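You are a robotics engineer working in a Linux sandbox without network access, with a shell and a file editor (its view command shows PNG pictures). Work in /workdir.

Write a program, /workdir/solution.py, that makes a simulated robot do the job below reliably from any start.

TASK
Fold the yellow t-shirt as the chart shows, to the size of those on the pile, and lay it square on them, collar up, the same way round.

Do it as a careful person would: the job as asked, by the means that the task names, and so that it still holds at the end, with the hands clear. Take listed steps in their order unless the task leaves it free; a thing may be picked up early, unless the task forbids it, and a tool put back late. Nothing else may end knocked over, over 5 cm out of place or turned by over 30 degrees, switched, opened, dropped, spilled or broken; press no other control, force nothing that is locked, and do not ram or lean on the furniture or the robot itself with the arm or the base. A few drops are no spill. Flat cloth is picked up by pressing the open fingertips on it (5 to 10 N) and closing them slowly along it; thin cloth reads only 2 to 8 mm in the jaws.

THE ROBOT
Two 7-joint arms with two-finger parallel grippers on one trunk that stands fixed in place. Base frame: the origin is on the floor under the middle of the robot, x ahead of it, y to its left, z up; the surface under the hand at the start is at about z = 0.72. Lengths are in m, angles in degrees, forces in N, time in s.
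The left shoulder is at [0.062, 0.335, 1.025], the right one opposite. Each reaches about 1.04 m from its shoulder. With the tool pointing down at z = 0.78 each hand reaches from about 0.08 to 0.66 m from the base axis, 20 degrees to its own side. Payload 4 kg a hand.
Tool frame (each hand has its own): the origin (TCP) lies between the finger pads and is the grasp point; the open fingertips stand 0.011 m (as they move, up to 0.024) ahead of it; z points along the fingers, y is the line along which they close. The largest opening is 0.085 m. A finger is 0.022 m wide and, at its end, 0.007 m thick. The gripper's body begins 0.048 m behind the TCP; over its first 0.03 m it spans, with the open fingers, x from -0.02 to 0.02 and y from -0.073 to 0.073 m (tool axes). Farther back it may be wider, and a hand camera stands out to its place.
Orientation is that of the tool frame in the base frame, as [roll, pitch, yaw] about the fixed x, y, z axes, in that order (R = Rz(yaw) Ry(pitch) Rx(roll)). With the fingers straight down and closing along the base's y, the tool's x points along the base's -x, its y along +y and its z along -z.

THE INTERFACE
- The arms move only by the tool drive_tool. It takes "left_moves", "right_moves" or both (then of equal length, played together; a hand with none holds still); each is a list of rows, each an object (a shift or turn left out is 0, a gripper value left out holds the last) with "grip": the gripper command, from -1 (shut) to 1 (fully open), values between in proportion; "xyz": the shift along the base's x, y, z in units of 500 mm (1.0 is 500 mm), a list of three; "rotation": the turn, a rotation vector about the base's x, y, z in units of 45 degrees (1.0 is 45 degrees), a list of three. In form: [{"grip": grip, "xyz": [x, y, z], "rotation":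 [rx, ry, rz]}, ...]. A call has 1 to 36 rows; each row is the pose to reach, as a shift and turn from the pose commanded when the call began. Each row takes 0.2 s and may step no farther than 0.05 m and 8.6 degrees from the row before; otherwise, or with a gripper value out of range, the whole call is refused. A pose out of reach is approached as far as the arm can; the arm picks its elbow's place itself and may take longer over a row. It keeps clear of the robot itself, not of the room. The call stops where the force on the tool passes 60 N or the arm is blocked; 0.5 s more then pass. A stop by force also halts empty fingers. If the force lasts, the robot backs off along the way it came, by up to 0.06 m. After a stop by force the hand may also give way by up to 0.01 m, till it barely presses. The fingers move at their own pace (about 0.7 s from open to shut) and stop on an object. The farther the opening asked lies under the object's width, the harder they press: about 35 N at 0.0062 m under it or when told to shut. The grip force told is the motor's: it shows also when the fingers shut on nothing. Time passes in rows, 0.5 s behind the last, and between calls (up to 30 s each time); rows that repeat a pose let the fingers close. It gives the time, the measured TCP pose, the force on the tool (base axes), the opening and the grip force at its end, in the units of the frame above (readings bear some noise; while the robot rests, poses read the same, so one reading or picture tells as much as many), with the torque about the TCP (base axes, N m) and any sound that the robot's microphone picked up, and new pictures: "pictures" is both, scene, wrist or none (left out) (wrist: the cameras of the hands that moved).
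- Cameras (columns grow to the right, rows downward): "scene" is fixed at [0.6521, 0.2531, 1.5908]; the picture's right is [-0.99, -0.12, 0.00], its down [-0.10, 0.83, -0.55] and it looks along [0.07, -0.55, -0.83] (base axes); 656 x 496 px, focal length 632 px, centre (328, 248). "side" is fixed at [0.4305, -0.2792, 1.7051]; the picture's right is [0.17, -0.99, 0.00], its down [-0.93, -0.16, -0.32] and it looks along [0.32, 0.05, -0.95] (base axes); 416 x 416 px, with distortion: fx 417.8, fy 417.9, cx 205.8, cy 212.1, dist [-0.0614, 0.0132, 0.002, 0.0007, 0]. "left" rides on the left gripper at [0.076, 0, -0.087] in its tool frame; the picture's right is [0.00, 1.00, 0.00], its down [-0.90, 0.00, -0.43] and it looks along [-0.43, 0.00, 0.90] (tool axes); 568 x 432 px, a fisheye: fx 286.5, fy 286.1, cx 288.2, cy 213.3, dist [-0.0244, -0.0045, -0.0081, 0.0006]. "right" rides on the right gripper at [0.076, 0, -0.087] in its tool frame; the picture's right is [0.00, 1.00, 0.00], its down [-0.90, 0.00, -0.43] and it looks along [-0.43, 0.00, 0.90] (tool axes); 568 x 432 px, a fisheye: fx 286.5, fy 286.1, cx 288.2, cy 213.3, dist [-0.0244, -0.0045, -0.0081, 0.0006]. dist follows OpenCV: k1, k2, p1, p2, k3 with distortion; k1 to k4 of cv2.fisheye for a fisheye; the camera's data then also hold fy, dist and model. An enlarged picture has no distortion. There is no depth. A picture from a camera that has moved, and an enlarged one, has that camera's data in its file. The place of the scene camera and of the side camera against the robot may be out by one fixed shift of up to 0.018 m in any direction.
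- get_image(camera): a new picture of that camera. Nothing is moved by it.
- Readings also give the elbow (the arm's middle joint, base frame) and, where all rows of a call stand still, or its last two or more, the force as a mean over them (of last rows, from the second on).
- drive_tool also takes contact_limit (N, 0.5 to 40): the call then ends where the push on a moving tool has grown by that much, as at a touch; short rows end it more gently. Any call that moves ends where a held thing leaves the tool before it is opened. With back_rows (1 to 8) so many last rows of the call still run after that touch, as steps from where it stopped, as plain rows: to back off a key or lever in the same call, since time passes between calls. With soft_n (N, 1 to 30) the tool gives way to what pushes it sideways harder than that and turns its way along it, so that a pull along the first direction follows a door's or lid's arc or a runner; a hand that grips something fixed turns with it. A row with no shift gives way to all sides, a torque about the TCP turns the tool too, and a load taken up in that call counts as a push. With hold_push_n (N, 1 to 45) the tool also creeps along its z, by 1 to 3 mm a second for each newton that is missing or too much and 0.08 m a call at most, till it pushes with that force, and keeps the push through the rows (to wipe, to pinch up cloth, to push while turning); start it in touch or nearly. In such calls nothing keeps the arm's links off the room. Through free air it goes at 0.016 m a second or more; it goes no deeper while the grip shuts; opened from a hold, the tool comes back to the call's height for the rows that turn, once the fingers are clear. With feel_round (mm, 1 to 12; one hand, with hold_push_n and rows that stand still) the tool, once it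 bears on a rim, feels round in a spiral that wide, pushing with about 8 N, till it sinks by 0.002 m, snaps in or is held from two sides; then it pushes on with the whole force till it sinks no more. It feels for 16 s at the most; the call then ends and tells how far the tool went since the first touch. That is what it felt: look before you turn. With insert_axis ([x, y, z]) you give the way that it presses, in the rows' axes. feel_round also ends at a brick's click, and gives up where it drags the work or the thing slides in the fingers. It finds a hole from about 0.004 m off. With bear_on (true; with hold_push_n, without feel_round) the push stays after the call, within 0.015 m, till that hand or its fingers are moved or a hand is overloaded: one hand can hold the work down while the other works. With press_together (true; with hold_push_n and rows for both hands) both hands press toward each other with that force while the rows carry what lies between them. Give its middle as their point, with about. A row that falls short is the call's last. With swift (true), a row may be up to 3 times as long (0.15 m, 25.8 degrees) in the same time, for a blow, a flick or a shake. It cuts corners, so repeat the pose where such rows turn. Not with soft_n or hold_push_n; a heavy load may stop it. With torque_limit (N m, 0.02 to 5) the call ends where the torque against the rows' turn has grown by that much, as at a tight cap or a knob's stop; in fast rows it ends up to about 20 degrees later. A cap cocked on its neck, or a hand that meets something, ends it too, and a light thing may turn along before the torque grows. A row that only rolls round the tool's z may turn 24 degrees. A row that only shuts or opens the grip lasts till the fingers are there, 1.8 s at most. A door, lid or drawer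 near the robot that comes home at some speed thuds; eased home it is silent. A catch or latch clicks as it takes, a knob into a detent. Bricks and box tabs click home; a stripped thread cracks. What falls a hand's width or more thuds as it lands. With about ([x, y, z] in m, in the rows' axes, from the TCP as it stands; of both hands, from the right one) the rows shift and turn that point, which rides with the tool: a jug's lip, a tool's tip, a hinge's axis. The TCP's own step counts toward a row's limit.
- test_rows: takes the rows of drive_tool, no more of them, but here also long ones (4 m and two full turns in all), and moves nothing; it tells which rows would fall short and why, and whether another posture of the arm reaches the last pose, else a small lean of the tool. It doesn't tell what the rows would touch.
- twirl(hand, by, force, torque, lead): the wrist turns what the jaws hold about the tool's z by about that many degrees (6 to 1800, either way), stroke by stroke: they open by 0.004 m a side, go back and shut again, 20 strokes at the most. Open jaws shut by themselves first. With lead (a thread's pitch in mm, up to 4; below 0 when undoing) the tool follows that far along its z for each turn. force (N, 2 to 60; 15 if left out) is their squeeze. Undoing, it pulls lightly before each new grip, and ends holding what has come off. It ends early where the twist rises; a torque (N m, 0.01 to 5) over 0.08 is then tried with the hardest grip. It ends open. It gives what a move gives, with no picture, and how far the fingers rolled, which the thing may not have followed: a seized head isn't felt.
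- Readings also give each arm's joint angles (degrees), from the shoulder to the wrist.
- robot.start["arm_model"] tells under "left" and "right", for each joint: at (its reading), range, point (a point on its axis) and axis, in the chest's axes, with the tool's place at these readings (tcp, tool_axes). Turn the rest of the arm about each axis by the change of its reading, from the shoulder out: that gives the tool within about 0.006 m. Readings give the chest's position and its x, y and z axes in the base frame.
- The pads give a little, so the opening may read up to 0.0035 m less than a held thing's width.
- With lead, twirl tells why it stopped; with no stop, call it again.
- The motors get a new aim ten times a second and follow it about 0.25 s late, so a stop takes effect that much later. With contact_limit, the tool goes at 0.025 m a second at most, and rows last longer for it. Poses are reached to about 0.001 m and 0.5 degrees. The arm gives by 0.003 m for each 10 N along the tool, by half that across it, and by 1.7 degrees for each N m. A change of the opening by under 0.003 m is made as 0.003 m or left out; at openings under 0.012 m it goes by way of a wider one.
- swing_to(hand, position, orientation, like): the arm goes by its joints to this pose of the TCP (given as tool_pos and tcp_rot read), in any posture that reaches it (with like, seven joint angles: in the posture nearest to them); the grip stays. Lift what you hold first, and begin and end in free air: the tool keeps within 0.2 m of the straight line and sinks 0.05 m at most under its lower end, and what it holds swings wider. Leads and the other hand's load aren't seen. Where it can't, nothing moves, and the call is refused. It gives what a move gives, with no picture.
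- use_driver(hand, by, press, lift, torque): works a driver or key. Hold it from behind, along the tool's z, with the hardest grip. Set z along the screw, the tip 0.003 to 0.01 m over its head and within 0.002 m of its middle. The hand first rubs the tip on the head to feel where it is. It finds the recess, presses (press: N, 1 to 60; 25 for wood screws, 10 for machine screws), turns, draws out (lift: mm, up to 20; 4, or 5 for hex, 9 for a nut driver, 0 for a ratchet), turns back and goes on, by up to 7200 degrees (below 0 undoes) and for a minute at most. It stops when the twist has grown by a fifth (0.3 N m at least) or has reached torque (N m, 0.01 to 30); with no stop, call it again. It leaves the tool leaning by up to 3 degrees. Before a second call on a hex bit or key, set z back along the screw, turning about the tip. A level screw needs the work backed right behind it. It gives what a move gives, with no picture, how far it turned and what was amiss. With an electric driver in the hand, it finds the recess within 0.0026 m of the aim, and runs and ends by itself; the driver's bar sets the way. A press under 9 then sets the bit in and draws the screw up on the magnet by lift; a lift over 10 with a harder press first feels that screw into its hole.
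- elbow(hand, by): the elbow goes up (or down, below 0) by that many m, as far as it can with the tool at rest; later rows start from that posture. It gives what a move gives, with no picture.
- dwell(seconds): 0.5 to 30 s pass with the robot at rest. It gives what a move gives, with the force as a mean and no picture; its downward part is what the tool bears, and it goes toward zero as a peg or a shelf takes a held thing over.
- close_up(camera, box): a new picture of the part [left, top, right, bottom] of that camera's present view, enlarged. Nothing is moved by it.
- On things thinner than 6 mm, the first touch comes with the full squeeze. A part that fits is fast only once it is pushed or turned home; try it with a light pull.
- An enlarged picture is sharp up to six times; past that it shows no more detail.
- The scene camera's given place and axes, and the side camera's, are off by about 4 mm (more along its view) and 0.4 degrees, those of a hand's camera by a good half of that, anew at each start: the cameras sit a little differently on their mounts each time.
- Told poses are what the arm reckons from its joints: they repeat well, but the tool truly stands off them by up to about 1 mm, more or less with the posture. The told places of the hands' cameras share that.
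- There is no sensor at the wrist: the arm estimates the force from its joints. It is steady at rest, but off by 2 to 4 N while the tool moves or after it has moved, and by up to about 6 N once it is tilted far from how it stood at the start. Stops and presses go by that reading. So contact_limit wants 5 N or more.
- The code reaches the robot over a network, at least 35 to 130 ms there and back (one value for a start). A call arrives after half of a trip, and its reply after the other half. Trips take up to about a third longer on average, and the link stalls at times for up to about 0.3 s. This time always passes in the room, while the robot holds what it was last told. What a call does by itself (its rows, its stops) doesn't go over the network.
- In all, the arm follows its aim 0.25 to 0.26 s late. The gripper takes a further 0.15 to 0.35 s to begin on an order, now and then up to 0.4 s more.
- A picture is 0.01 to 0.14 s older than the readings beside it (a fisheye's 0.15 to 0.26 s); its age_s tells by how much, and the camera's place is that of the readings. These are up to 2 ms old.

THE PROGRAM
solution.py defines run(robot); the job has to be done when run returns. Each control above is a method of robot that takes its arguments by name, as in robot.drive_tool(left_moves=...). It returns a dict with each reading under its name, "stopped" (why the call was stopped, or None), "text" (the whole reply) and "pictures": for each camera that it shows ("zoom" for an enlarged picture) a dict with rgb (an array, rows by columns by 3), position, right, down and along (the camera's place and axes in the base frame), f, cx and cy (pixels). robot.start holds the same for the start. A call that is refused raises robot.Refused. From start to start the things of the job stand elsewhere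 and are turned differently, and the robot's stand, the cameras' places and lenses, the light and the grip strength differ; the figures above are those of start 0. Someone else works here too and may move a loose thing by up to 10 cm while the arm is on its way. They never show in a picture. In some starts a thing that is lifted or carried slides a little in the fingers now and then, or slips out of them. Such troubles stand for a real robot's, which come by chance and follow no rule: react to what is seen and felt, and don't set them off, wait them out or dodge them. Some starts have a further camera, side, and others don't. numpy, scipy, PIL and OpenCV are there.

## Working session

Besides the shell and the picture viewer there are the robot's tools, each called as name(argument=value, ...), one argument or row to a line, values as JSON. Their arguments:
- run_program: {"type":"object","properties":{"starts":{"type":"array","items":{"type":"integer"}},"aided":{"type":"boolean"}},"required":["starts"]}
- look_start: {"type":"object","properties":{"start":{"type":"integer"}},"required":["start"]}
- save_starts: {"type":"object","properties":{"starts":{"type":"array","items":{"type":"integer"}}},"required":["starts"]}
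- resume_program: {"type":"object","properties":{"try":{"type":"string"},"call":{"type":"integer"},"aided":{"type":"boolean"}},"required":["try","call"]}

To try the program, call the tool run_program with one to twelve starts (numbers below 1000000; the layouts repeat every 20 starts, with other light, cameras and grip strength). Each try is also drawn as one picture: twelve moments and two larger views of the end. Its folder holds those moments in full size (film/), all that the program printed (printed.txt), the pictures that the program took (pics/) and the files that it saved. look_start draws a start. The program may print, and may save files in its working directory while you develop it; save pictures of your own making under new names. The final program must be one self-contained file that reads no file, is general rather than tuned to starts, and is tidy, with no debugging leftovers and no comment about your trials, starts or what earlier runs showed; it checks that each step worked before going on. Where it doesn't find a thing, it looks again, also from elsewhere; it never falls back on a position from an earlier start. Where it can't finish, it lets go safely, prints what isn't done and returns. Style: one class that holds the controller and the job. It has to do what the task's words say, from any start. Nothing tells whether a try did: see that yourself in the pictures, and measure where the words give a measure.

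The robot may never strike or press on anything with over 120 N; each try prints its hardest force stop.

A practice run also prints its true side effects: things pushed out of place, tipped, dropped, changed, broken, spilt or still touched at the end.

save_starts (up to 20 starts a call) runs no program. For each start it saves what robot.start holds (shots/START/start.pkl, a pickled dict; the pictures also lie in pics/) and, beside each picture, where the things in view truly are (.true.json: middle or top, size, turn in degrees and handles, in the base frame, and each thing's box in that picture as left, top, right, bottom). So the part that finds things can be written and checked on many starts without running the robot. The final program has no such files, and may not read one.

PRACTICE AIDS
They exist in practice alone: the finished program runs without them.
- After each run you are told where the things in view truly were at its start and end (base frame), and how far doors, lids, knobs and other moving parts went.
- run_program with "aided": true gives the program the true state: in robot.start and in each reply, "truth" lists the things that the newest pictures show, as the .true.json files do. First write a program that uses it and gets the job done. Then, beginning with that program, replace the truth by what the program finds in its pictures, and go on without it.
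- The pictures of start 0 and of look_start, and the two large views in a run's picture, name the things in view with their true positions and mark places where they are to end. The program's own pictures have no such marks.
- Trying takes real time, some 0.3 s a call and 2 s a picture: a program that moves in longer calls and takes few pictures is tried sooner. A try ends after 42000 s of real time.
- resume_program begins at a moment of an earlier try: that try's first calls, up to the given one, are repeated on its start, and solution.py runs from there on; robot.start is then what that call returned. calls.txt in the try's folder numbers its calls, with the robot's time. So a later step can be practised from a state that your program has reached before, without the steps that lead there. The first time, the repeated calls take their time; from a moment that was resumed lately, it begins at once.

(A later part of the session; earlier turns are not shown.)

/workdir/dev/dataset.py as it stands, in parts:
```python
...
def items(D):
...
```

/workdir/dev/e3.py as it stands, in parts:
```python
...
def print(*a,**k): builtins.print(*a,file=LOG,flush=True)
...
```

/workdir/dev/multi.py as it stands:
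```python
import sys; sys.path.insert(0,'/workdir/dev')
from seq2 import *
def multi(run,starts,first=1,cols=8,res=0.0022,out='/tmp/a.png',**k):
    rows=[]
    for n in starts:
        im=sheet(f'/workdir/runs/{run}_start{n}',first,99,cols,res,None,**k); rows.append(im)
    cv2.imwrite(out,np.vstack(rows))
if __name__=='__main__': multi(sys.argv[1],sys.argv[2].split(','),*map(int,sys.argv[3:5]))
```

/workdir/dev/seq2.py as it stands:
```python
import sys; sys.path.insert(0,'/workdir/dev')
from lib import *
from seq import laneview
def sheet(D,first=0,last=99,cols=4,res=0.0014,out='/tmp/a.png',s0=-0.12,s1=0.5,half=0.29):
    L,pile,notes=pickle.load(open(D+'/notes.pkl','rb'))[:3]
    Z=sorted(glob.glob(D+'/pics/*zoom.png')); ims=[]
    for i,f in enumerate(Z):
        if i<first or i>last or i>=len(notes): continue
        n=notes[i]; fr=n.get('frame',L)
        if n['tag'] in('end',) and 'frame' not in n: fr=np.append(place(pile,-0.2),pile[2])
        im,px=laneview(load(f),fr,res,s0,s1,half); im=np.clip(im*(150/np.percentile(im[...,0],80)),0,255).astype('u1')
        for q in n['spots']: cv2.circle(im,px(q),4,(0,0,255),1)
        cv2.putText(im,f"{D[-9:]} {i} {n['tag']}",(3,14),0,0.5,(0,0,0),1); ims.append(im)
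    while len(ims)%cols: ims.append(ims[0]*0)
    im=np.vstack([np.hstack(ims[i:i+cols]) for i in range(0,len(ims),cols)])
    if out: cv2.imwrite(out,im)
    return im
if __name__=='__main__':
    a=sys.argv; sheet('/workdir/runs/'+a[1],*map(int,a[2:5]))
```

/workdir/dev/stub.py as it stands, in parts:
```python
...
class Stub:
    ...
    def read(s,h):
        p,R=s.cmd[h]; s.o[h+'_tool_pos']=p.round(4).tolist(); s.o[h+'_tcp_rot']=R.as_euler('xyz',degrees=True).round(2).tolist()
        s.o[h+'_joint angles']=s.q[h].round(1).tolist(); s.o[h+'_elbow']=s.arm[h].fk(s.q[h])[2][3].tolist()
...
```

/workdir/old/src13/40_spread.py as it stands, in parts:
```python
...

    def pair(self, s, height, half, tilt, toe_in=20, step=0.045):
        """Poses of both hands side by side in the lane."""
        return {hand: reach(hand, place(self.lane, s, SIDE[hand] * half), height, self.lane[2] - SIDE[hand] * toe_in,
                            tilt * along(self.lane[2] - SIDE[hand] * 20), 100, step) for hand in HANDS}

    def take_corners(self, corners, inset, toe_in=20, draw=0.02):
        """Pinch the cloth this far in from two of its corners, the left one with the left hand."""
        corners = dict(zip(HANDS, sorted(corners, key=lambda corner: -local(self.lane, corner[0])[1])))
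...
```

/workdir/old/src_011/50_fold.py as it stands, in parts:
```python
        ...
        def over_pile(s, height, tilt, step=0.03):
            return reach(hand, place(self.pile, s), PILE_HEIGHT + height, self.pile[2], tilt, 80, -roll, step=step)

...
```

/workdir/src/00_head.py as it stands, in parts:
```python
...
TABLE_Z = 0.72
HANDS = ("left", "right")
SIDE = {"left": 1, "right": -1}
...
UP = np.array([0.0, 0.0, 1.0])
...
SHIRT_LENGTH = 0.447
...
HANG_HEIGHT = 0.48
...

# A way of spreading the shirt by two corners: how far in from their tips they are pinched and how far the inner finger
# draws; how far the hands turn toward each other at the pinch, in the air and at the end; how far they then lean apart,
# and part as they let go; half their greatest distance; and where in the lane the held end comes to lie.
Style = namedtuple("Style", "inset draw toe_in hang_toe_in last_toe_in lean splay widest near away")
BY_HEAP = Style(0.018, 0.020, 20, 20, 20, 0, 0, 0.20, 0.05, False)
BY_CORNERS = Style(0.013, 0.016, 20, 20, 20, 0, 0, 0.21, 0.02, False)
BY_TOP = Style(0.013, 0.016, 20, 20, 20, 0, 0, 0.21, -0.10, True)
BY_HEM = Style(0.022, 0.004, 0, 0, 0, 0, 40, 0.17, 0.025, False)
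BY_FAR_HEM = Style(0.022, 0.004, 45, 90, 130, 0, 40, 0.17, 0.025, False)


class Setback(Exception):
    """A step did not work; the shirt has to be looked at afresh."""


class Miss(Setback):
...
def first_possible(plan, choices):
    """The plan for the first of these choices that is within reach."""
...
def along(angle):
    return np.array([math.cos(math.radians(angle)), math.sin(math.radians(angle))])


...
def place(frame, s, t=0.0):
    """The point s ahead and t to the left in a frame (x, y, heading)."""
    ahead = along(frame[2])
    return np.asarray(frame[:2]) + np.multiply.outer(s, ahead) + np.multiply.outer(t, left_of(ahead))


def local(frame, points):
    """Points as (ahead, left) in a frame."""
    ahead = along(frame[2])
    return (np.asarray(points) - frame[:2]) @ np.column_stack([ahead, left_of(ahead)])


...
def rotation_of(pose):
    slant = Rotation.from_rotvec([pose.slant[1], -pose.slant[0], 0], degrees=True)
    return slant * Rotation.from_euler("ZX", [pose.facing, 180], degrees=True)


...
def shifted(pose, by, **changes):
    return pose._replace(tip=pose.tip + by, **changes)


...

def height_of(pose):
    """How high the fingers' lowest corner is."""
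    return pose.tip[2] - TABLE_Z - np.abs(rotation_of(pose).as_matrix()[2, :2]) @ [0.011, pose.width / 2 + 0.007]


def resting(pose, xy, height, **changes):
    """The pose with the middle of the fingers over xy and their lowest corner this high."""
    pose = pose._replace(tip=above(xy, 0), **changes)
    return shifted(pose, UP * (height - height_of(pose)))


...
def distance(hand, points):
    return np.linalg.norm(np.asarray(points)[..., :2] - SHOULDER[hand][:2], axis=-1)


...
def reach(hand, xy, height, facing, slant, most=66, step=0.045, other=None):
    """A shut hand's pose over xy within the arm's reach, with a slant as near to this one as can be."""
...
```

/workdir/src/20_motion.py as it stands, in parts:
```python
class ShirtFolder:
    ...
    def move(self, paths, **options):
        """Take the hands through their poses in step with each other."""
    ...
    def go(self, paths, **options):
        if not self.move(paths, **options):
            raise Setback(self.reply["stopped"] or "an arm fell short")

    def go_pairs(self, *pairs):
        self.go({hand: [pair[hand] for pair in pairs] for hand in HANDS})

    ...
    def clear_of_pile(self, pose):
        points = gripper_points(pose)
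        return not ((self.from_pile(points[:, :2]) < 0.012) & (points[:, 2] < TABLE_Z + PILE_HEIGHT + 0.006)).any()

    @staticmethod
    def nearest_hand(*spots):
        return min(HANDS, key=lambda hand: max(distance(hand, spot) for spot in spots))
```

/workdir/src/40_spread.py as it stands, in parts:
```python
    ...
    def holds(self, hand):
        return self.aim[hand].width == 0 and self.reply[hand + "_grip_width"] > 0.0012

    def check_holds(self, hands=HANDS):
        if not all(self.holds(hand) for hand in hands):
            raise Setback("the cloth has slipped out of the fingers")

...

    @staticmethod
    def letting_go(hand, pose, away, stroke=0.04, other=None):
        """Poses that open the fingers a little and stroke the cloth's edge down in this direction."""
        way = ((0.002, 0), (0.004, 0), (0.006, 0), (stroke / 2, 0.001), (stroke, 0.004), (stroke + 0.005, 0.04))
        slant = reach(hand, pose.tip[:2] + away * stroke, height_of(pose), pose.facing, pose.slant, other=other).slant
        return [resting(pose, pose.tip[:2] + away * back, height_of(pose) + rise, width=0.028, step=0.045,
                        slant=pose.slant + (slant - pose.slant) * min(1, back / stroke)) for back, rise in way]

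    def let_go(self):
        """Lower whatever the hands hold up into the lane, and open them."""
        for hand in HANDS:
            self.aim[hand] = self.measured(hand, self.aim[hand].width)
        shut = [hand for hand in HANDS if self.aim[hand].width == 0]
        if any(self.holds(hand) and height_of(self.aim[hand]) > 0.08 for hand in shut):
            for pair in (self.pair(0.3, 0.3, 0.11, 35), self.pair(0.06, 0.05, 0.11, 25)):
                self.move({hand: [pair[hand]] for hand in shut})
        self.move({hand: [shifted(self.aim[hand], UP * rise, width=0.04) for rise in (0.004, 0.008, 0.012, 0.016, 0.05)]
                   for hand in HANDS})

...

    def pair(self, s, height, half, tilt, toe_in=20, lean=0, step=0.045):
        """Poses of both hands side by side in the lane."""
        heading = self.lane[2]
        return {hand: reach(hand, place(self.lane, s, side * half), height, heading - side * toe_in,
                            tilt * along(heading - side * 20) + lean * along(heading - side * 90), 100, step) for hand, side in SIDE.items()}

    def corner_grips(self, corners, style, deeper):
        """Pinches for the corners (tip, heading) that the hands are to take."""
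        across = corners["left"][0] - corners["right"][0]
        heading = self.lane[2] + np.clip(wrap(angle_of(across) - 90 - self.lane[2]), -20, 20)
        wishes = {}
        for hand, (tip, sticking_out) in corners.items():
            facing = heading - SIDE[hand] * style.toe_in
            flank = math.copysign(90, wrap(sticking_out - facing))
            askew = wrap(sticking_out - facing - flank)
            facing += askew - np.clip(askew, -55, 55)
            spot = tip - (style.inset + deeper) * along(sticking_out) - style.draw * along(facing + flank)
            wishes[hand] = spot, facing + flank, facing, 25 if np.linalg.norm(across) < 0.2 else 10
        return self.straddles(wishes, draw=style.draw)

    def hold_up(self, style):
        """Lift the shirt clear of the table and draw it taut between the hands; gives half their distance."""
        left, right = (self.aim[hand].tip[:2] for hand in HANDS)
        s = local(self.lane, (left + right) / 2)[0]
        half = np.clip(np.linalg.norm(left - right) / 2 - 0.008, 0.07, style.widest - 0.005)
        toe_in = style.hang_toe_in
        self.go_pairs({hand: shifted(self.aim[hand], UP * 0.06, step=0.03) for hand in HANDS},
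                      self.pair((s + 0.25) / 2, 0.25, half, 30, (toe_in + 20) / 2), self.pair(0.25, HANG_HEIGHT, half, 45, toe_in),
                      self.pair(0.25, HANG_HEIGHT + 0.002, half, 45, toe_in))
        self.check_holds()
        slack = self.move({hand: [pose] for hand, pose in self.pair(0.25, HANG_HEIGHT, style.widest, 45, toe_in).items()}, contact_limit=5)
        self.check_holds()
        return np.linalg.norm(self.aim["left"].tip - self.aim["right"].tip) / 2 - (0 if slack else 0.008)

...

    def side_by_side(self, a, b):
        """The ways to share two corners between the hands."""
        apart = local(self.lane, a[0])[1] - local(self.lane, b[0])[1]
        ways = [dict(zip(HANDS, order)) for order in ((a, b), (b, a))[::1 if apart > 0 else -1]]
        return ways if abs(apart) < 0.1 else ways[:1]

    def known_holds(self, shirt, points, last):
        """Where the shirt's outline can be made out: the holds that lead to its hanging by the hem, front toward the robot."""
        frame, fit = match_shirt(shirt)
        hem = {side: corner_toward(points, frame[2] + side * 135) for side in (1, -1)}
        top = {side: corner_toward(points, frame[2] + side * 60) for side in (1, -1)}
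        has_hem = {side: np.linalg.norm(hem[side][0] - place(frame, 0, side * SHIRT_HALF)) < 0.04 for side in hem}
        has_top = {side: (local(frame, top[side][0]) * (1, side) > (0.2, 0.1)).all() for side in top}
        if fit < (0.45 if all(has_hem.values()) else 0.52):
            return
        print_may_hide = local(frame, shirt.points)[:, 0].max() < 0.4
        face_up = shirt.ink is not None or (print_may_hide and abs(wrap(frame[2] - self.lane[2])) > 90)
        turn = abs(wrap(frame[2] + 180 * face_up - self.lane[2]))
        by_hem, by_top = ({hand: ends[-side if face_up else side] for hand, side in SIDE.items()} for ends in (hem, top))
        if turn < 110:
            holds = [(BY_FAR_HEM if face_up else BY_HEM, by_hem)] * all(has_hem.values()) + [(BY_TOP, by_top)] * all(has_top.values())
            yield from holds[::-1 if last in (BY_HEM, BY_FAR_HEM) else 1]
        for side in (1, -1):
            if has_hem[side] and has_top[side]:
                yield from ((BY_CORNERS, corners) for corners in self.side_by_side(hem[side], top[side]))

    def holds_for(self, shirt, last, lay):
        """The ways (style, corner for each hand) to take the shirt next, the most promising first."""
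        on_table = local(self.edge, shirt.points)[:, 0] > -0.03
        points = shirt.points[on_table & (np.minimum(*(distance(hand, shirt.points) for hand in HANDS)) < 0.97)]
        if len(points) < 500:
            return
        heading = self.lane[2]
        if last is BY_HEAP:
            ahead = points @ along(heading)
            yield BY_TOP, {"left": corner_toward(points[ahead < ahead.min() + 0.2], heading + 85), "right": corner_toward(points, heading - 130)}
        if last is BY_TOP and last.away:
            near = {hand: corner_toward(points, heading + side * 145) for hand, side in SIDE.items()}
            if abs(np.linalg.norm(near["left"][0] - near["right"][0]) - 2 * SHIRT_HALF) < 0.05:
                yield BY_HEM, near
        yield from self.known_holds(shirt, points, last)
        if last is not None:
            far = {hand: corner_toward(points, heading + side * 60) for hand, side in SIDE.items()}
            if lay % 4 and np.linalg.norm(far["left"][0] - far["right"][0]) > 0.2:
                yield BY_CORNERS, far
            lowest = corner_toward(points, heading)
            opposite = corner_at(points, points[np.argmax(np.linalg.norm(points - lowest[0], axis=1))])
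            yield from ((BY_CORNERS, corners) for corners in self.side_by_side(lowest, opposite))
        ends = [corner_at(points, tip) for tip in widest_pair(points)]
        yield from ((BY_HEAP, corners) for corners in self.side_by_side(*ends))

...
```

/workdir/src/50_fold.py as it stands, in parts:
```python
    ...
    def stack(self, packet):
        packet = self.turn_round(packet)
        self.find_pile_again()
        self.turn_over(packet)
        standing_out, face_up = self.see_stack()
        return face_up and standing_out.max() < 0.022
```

View /tmp/a.png

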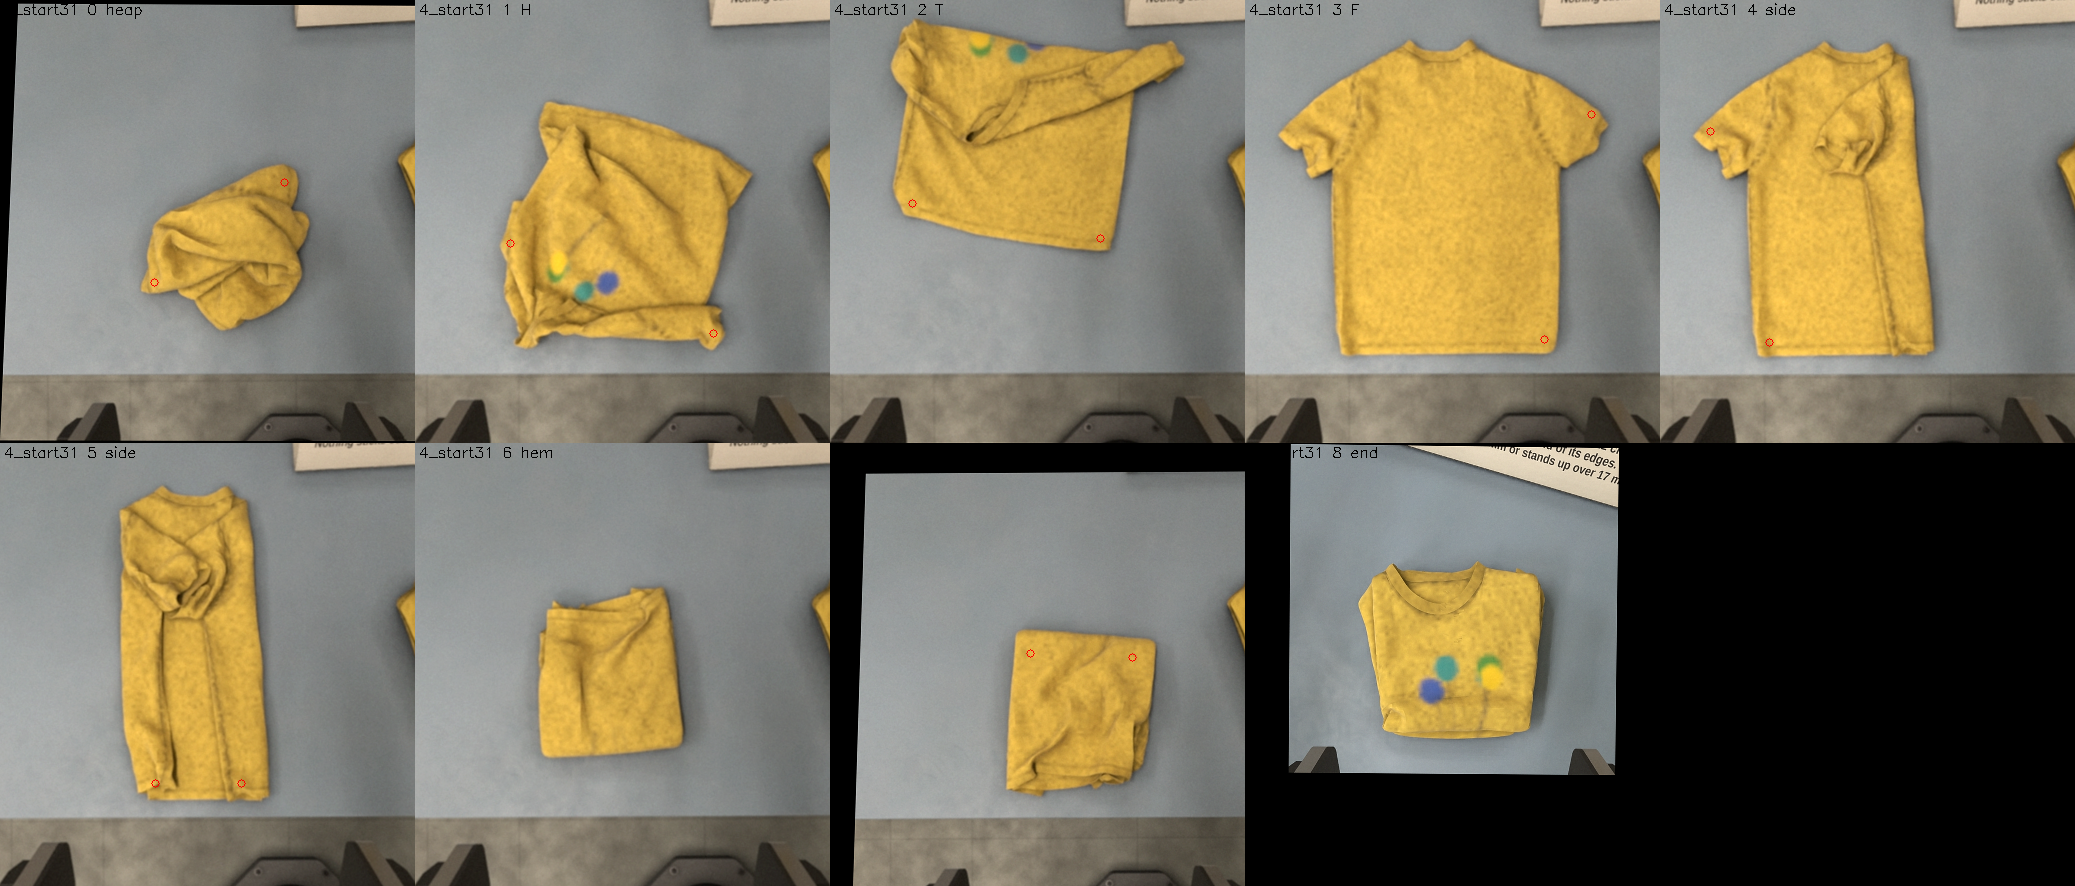

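```bash
mkdir -p /workdir/old/src14b; cp /workdir/src/*.py /workdir/old/src14b/; cd /workdir; cat > /tmp/chain.py <<'E'
import numpy as np,itertools
def sim(rows,damp,lag,N=12,L=0.43,mu=0.6,dt=0.002):
    # rows: list of paths (B,R,2); damp,lag: (B,)
    B,R,_=rows.shape; l=L/N; m=np.r_[np.ones(N//2+1),1.35*np.ones(N-N//2)]
    h=rows[:,0].copy(); h1=h.copy(); X=h[:,None]+np.stack([np.zeros(N+1),-l*np.arange(N+1)],1); V=0*X; w=1/m; w[0]=0
    touch=np.full((B,3),np.nan)
    for k in range(int((R*0.2+0.5)/dt)):
        t=k*dt/0.2; i=min(int(t),R-2); f=min(t-i,1); a=rows[:,i]*(1-f)+rows[:,i+1]*f
        h1+=(a-h1)*dt/lag[:,None]; h+=(h1-h)*dt/0.05
        V[...,1]-=9.81*dt; V*=1-damp[:,None,None]*dt; P=X+V*dt; P[:,0]=h
        for it in range(6):
            for o in (0,1):
                j=np.arange(o,N,2); d=P[:,j+1]-P[:,j]; n=np.linalg.norm(d,axis=2,keepdims=True); c=d*(n-l)/n/(w[j]+w[j+1])[:,None]
                P[:,j]+=c*w[j][:,None]; P[:,j+1]-=c*w[j+1][:,None]
        pen=np.maximum(-P[...,1],0); dx=P[...,0]-X[...,0]; P[...,0]-=np.sign(dx)*np.minimum(np.abs(dx),mu*pen); P[...,1]+=pen
        new=(pen[:,-1]>0)&np.isnan(touch[:,0]); touch[new]=np.c_[P[new,-1,0],V[new,-1,0],h[new,0]]
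        V=(P-X)/dt; X=P
    return touch,X
def path(steps,H=0.48,R=20):
    p=[np.array([-sum(s[0] for s in steps if s[0]>0),H])]
    for s in steps: p.append(p[-1]+s)
    e=np.array([-0.39,0.015]); n=int(np.ceil(np.linalg.norm(e-p[-1])/0.045)); a=p[-1]
    p+=[a+(e-a)*(k+1)/n for k in range(n)]; p+=[e]*(R-len(p)); return np.array(p[:R])
V={'old':[(0.042,0)]*4+[(-.008,-.025)]*2,'3x48,2down':[(0.048,0)]*3+[(0,-.048)]*2,'3x48,40':[(0.048,0)]*3+[(0,-.04)]*3,'2x48':[(0.048,0)]*2+[(0,-.048)]*3,
'3x70':[(0.07,0)]*3+[(0,-.06)]*2,'3x70,48':[(0.07,0)]*3+[(0,-.048)]*2,'2x90':[(0.09,0)]*2+[(0,-.048)]*3,'2x90,70':[(0.09,0)]*2+[(0,-.07)]*2,'2x70':[(0.07,0)]*2+[(0,-.048)]*3,'3x70,80':[(0.07,0)]*3+[(0,-.08)]*2}
C=list(itertools.product((0.3,1.5,4),(0.05,0.18)))
rows=np.array([path(v,R=24) for v in V.values() for c in C]); T,X=sim(rows,np.array([c[0] for v in V for c in C]),np.array([c[1] for v in V for c in C]))
print(C)
for i,k in enumerate(V): print('%-12s'%k,*['x%+.3f v%+.2f |'%tuple(T[i*6+j,:2]) for j in range(6)])
E
python3 /tmp/chain.py; python3 dev/multi.py 014 29,36,23 3 6
```

```text
[(0.3, 0.05), (0.3, 0.18), (1.5, 0.05), (1.5, 0.18), (4, 0.05), (4, 0.18)]
old          x+0.022 v-0.63 | x+0.005 v-0.39 | x+0.031 v-0.39 | x+0.015 v-0.23 | x+0.026 v-0.10 | x+0.012 v-0.05 |
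3x48,2down   x+0.101 v+0.20 | x+0.076 v+0.12 | x+0.059 v+0.26 | x+0.043 v+0.22 | x+0.003 v+0.25 | x-0.006 v+0.23 |
3x48,40      x+0.107 v-0.02 | x+0.078 v-0.04 | x+0.072 v+0.19 | x+0.052 v+0.10 | x+0.015 v+0.24 | x+0.005 v+0.19 |
2x48         x+0.067 v+0.44 | x+0.050 v+0.30 | x+0.030 v+0.41 | x+0.021 v+0.30 | x-0.012 v+0.30 | x-0.015 v+0.24 |
3x70         x+0.143 v+0.32 | x+0.104 v+0.29 | x+0.070 v+0.41 | x+0.045 v+0.41 | x-0.012 v+0.37 | x-0.026 v+0.36 |
3x70,48      x+0.152 v-0.17 | x+0.113 v-0.05 | x+0.097 v+0.34 | x+0.068 v+0.26 | x+0.005 v+0.37 | x-0.008 v+0.33 |
2x90         x+0.174 v-0.16 | x+0.120 v+0.18 | x+0.079 v+0.70 | x+0.049 v+0.50 | x-0.021 v+0.56 | x-0.028 v+0.44 |
2x90,70      x+0.040 v+1.04 | x+0.029 v+0.80 | x-0.007 v+0.85 | x-0.015 v+0.67 | x-0.059 v+0.54 | x-0.064 v+0.45 |
2x70         x+0.136 v+0.22 | x+0.085 v+0.31 | x+0.049 v+0.58 | x+0.034 v+0.42 | x-0.017 v+0.44 | x-0.022 v+0.34 |
3x70,80      x+0.109 v+0.45 | x+0.069 v+0.48 | x+0.044 v+0.46 | x+0.016 v+0.46 | x-0.031 v+0.36 | x-0.047 v+0.36 |
```

View /tmp/a.png

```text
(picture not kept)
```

```bash
cd /workdir; python3 - <<'E'
import re
def sub(f,a,b,n=1):
    s=open(f).read(); assert s.count(a)>=1,(f,a); open(f,'w').write(s.replace(a,b) if n==0 else s.replace(a,b,n))
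def between(f,a,b,new):
    s=open(f).read(); i=s.index(a); j=s.index(b,i); open(f,'w').write(s[:i]+new+s[j:])
H='src/00_head.py'
between(H,'# A way of spreading the shirt','class Setback','''# A way of spreading the shirt by two corners: how far in from their tips they are pinched and how far the inner finger
# draws; how far the hands turn toward each other, and part as they let go; half their greatest distance; where in the
# lane the near end comes to lie; whether the hands lay the shirt away from the robot; and how far they first swing it out.
Style = namedtuple("Style", "inset draw toe_in splay widest near away swing")
BY_HEAP = Style(0.018, 0.020, 20, 0, 0.20, 0.05, False, 0)
BY_CORNERS = Style(0.013, 0.016, 20, 0, 0.21, 0.02, False, 0)
BY_TOP = Style(0.013, 0.016, 20, 0, 0.21, -0.10, True, 0)
BY_HEM = Style(0.016, 0.012, 0, 40, 0.17, 0.032, False, 0.141)

# Ways of letting go, as rows of (way onward, rise, opening): one strokes the cloth's edge down, one lets it drop.
STROKE = ((0.002, 0, 0.028), (0.004, 0, 0.028), (0.006, 0, 0.028), (0.02, 0.001, 0.028), (0.04, 0.004, 0.028), (0.045, 0.04, 0.028))
DROP = ((0.002, 0, 0.02), (0.004, 0, 0.02), (0.007, 0, 0.02), (0.016, 0.002, 0.036), (0.024, 0.008, 0.05), (0.028, 0.045, 0.05))


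''')
between(H,'def height_of','def resting','''def height_of(pose):
    """How high the fingers' lowest corner is."""
    return pose.tip[2] - TABLE_Z - np.abs(rotation_of(pose).as_matrix()[2, :2]) @ [0.011, pose.width / 2 + 0.007]


''')
M='src/20_motion.py'
between(M,'    @staticmethod\n    def nearest_hand','    def nearest_hand','''    def over_pile(self, pose):
        """The pose, raised as far as it takes to clear the pile."""
        while not self.clear_of_pile(pose):
            pose = shifted(pose, UP * 0.005)
        return pose

    @staticmethod
''')
S='src/40_spread.py'
between(S,'    @staticmethod\n    def letting_go','    def let_go','''    @staticmethod
    def letting_go(hand, pose, onward, rows, other=None):
        """The poses for a way of letting go, with the hand moving on in this direction."""
        way = rows[-2][0]
        slant = reach(hand, pose.tip[:2] + onward * way, height_of(pose), pose.facing, pose.slant, other=other).slant
        return [resting(pose, pose.tip[:2] + onward * on, height_of(pose) + rise, width=width, step=0.045,
                        slant=pose.slant + (slant - pose.slant) * min(1, on / way)) for on, rise, width in rows]

''')
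between(S,'    def pair(','    def corner_grips','''    def pair(self, s, height, half, tilt, toe_in=20, step=0.045):
        """Poses of both hands side by side in the lane."""
        heading = self.lane[2]
        return {hand: reach(hand, place(self.lane, s, side * half), height, heading - side * toe_in, tilt * along(heading - side * 20), 100, step)
                for hand, side in SIDE.items()}

''')
between(S,'    def hold_up','    def side_by_side','''    def farthest(self, half, limit):
        """How far along the lane, up to this limit, both hands can hold the shirt up."""
        def reachable(s):
            self.pair(s, HANG_HEIGHT - 0.08, half, 45)
            self.pair(s, HANG_HEIGHT, half, 45)
            return s

        return first_possible(reachable, np.arange(limit, 0.1, -0.01))

    def hold_up(self, style):
        """Lift the shirt clear of the table and draw it taut between the hands; gives half their distance."""
        left, right = (self.aim[hand].tip[:2] for hand in HANDS)
        picked = local(self.lane, (left + right) / 2)[0]
        half = np.clip(np.linalg.norm(left - right) / 2 - 0.008, 0.07, style.widest - 0.005)
        s, tilt = (self.farthest(0.15, SHIRT_LENGTH) - style.swing, 66) if style.swing else (0.25, 45)
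        self.go_pairs({hand: shifted(self.aim[hand], UP * 0.06, step=0.03) for hand in HANDS},
                      self.pair((picked + s) / 2, 0.25, half, 30, (style.toe_in + 20) / 2), self.pair(s, HANG_HEIGHT, half, tilt, style.toe_in),
                      self.pair(s, HANG_HEIGHT + 0.002, half, tilt, style.toe_in))
        self.check_holds()
        slack = self.move({hand: [pose] for hand, pose in self.pair(s, HANG_HEIGHT, style.widest, tilt, style.toe_in).items()}, contact_limit=5)
        self.check_holds()
        return np.linalg.norm(self.aim["left"].tip - self.aim["right"].tip) / 2 - (0 if slack else 0.008)

    def lay_down(self, half, style):
        """Draw the hanging shirt along the lane onto the table, and let go of it."""
        onward, drop = (1, 0.05) if style.away else (-1, 0.015)

        def pair(s, height, tilt, step=0.045):
            return self.pair(s, height, half, tilt, style.toe_in, step)

        def descent(far):
            start, end = (style.near, far)[::onward]
            if style.swing:
                way = [pair(start, HANG_HEIGHT, 66, 0.0495), pair(start, HANG_HEIGHT - 0.08, 66)]
            else:
                way = [pair(start + onward * on, HANG_HEIGHT - down, 25 if style.away else 45) for on, down in ((0, 0), (0.015, 0.05))]
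            way += [pair((start + end) / 2, 0.21 if style.swing else 0.23, 35), pair(end - 0.04 * onward, drop + 0.03, 30), pair(end, drop, 30, 0.02)]
            return {hand: [pair[hand] for pair in way] + self.letting_go(hand, way[-1][hand], -along(self.lane[2] - SIDE[hand] * style.splay), STROKE)
                    for hand in HANDS}

        limit = 0.40 if style.away else self.farthest(0.15, SHIRT_LENGTH) if style.swing else SHIRT_LENGTH + 0.05
        paths = first_possible(descent, np.arange(limit, 0.2, -0.01))
        self.go({hand: [self.over_pile(pose) for pose in path] for hand, path in paths.items()})

''')
sub(S,'''            holds = [(BY_FAR_HEM if face_up else BY_HEM, by_hem)] * all(has_hem.values()) + [(BY_TOP, by_top)] * all(has_top.values())
            yield from holds[::-1 if last in (BY_HEM, BY_FAR_HEM) else 1]''','''            holds = [(BY_HEM, by_hem)] * (all(has_hem.values()) and not face_up) + [(BY_TOP, by_top)] * all(has_top.values())
            yield from holds[::-1 if last is BY_HEM else 1]''')
sub(S,'if last is BY_TOP and last.away:','if last is BY_TOP:')
E
grep -n "letting_go\|BY_FAR" src/*.py dev/devlog.py
```

```text
src/40_spread.py:56:    def letting_go(hand, pose, onward, rows, other=None):
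src/40_spread.py:146:            return {hand: [pair[hand] for pair in way] + self.letting_go(hand, way[-1][hand], -along(self.lane[2] - SIDE[hand] * style.splay), STROKE)
src/50_fold.py:15:            releases[hand] = self.letting_go(hand, pairs[-1][hand], unit(ways[hand]), min(stroke, 0.3 * np.linalg.norm(ways[hand])),
src/50_fold.py:200:        self.go({hand: self.letting_go(hand, way[-1][hand], -along(target[2])) for hand in HANDS})
dev/devlog.py:54:    st,g=old(d,shirt,last,lay,misses); d.did='slide' if st is None else 'H' if st is BY_HEAP else 'F' if st is BY_HEM else 'G' if st is BY_FAR_HEM else 'T' if st is BY_TOP else 'N'; log('HOLD',d.did,'lay',lay,'misses',misses,'match %.2f area %.3f'%(match_shirt(shirt)[1],shirt.area)); return st,g
```

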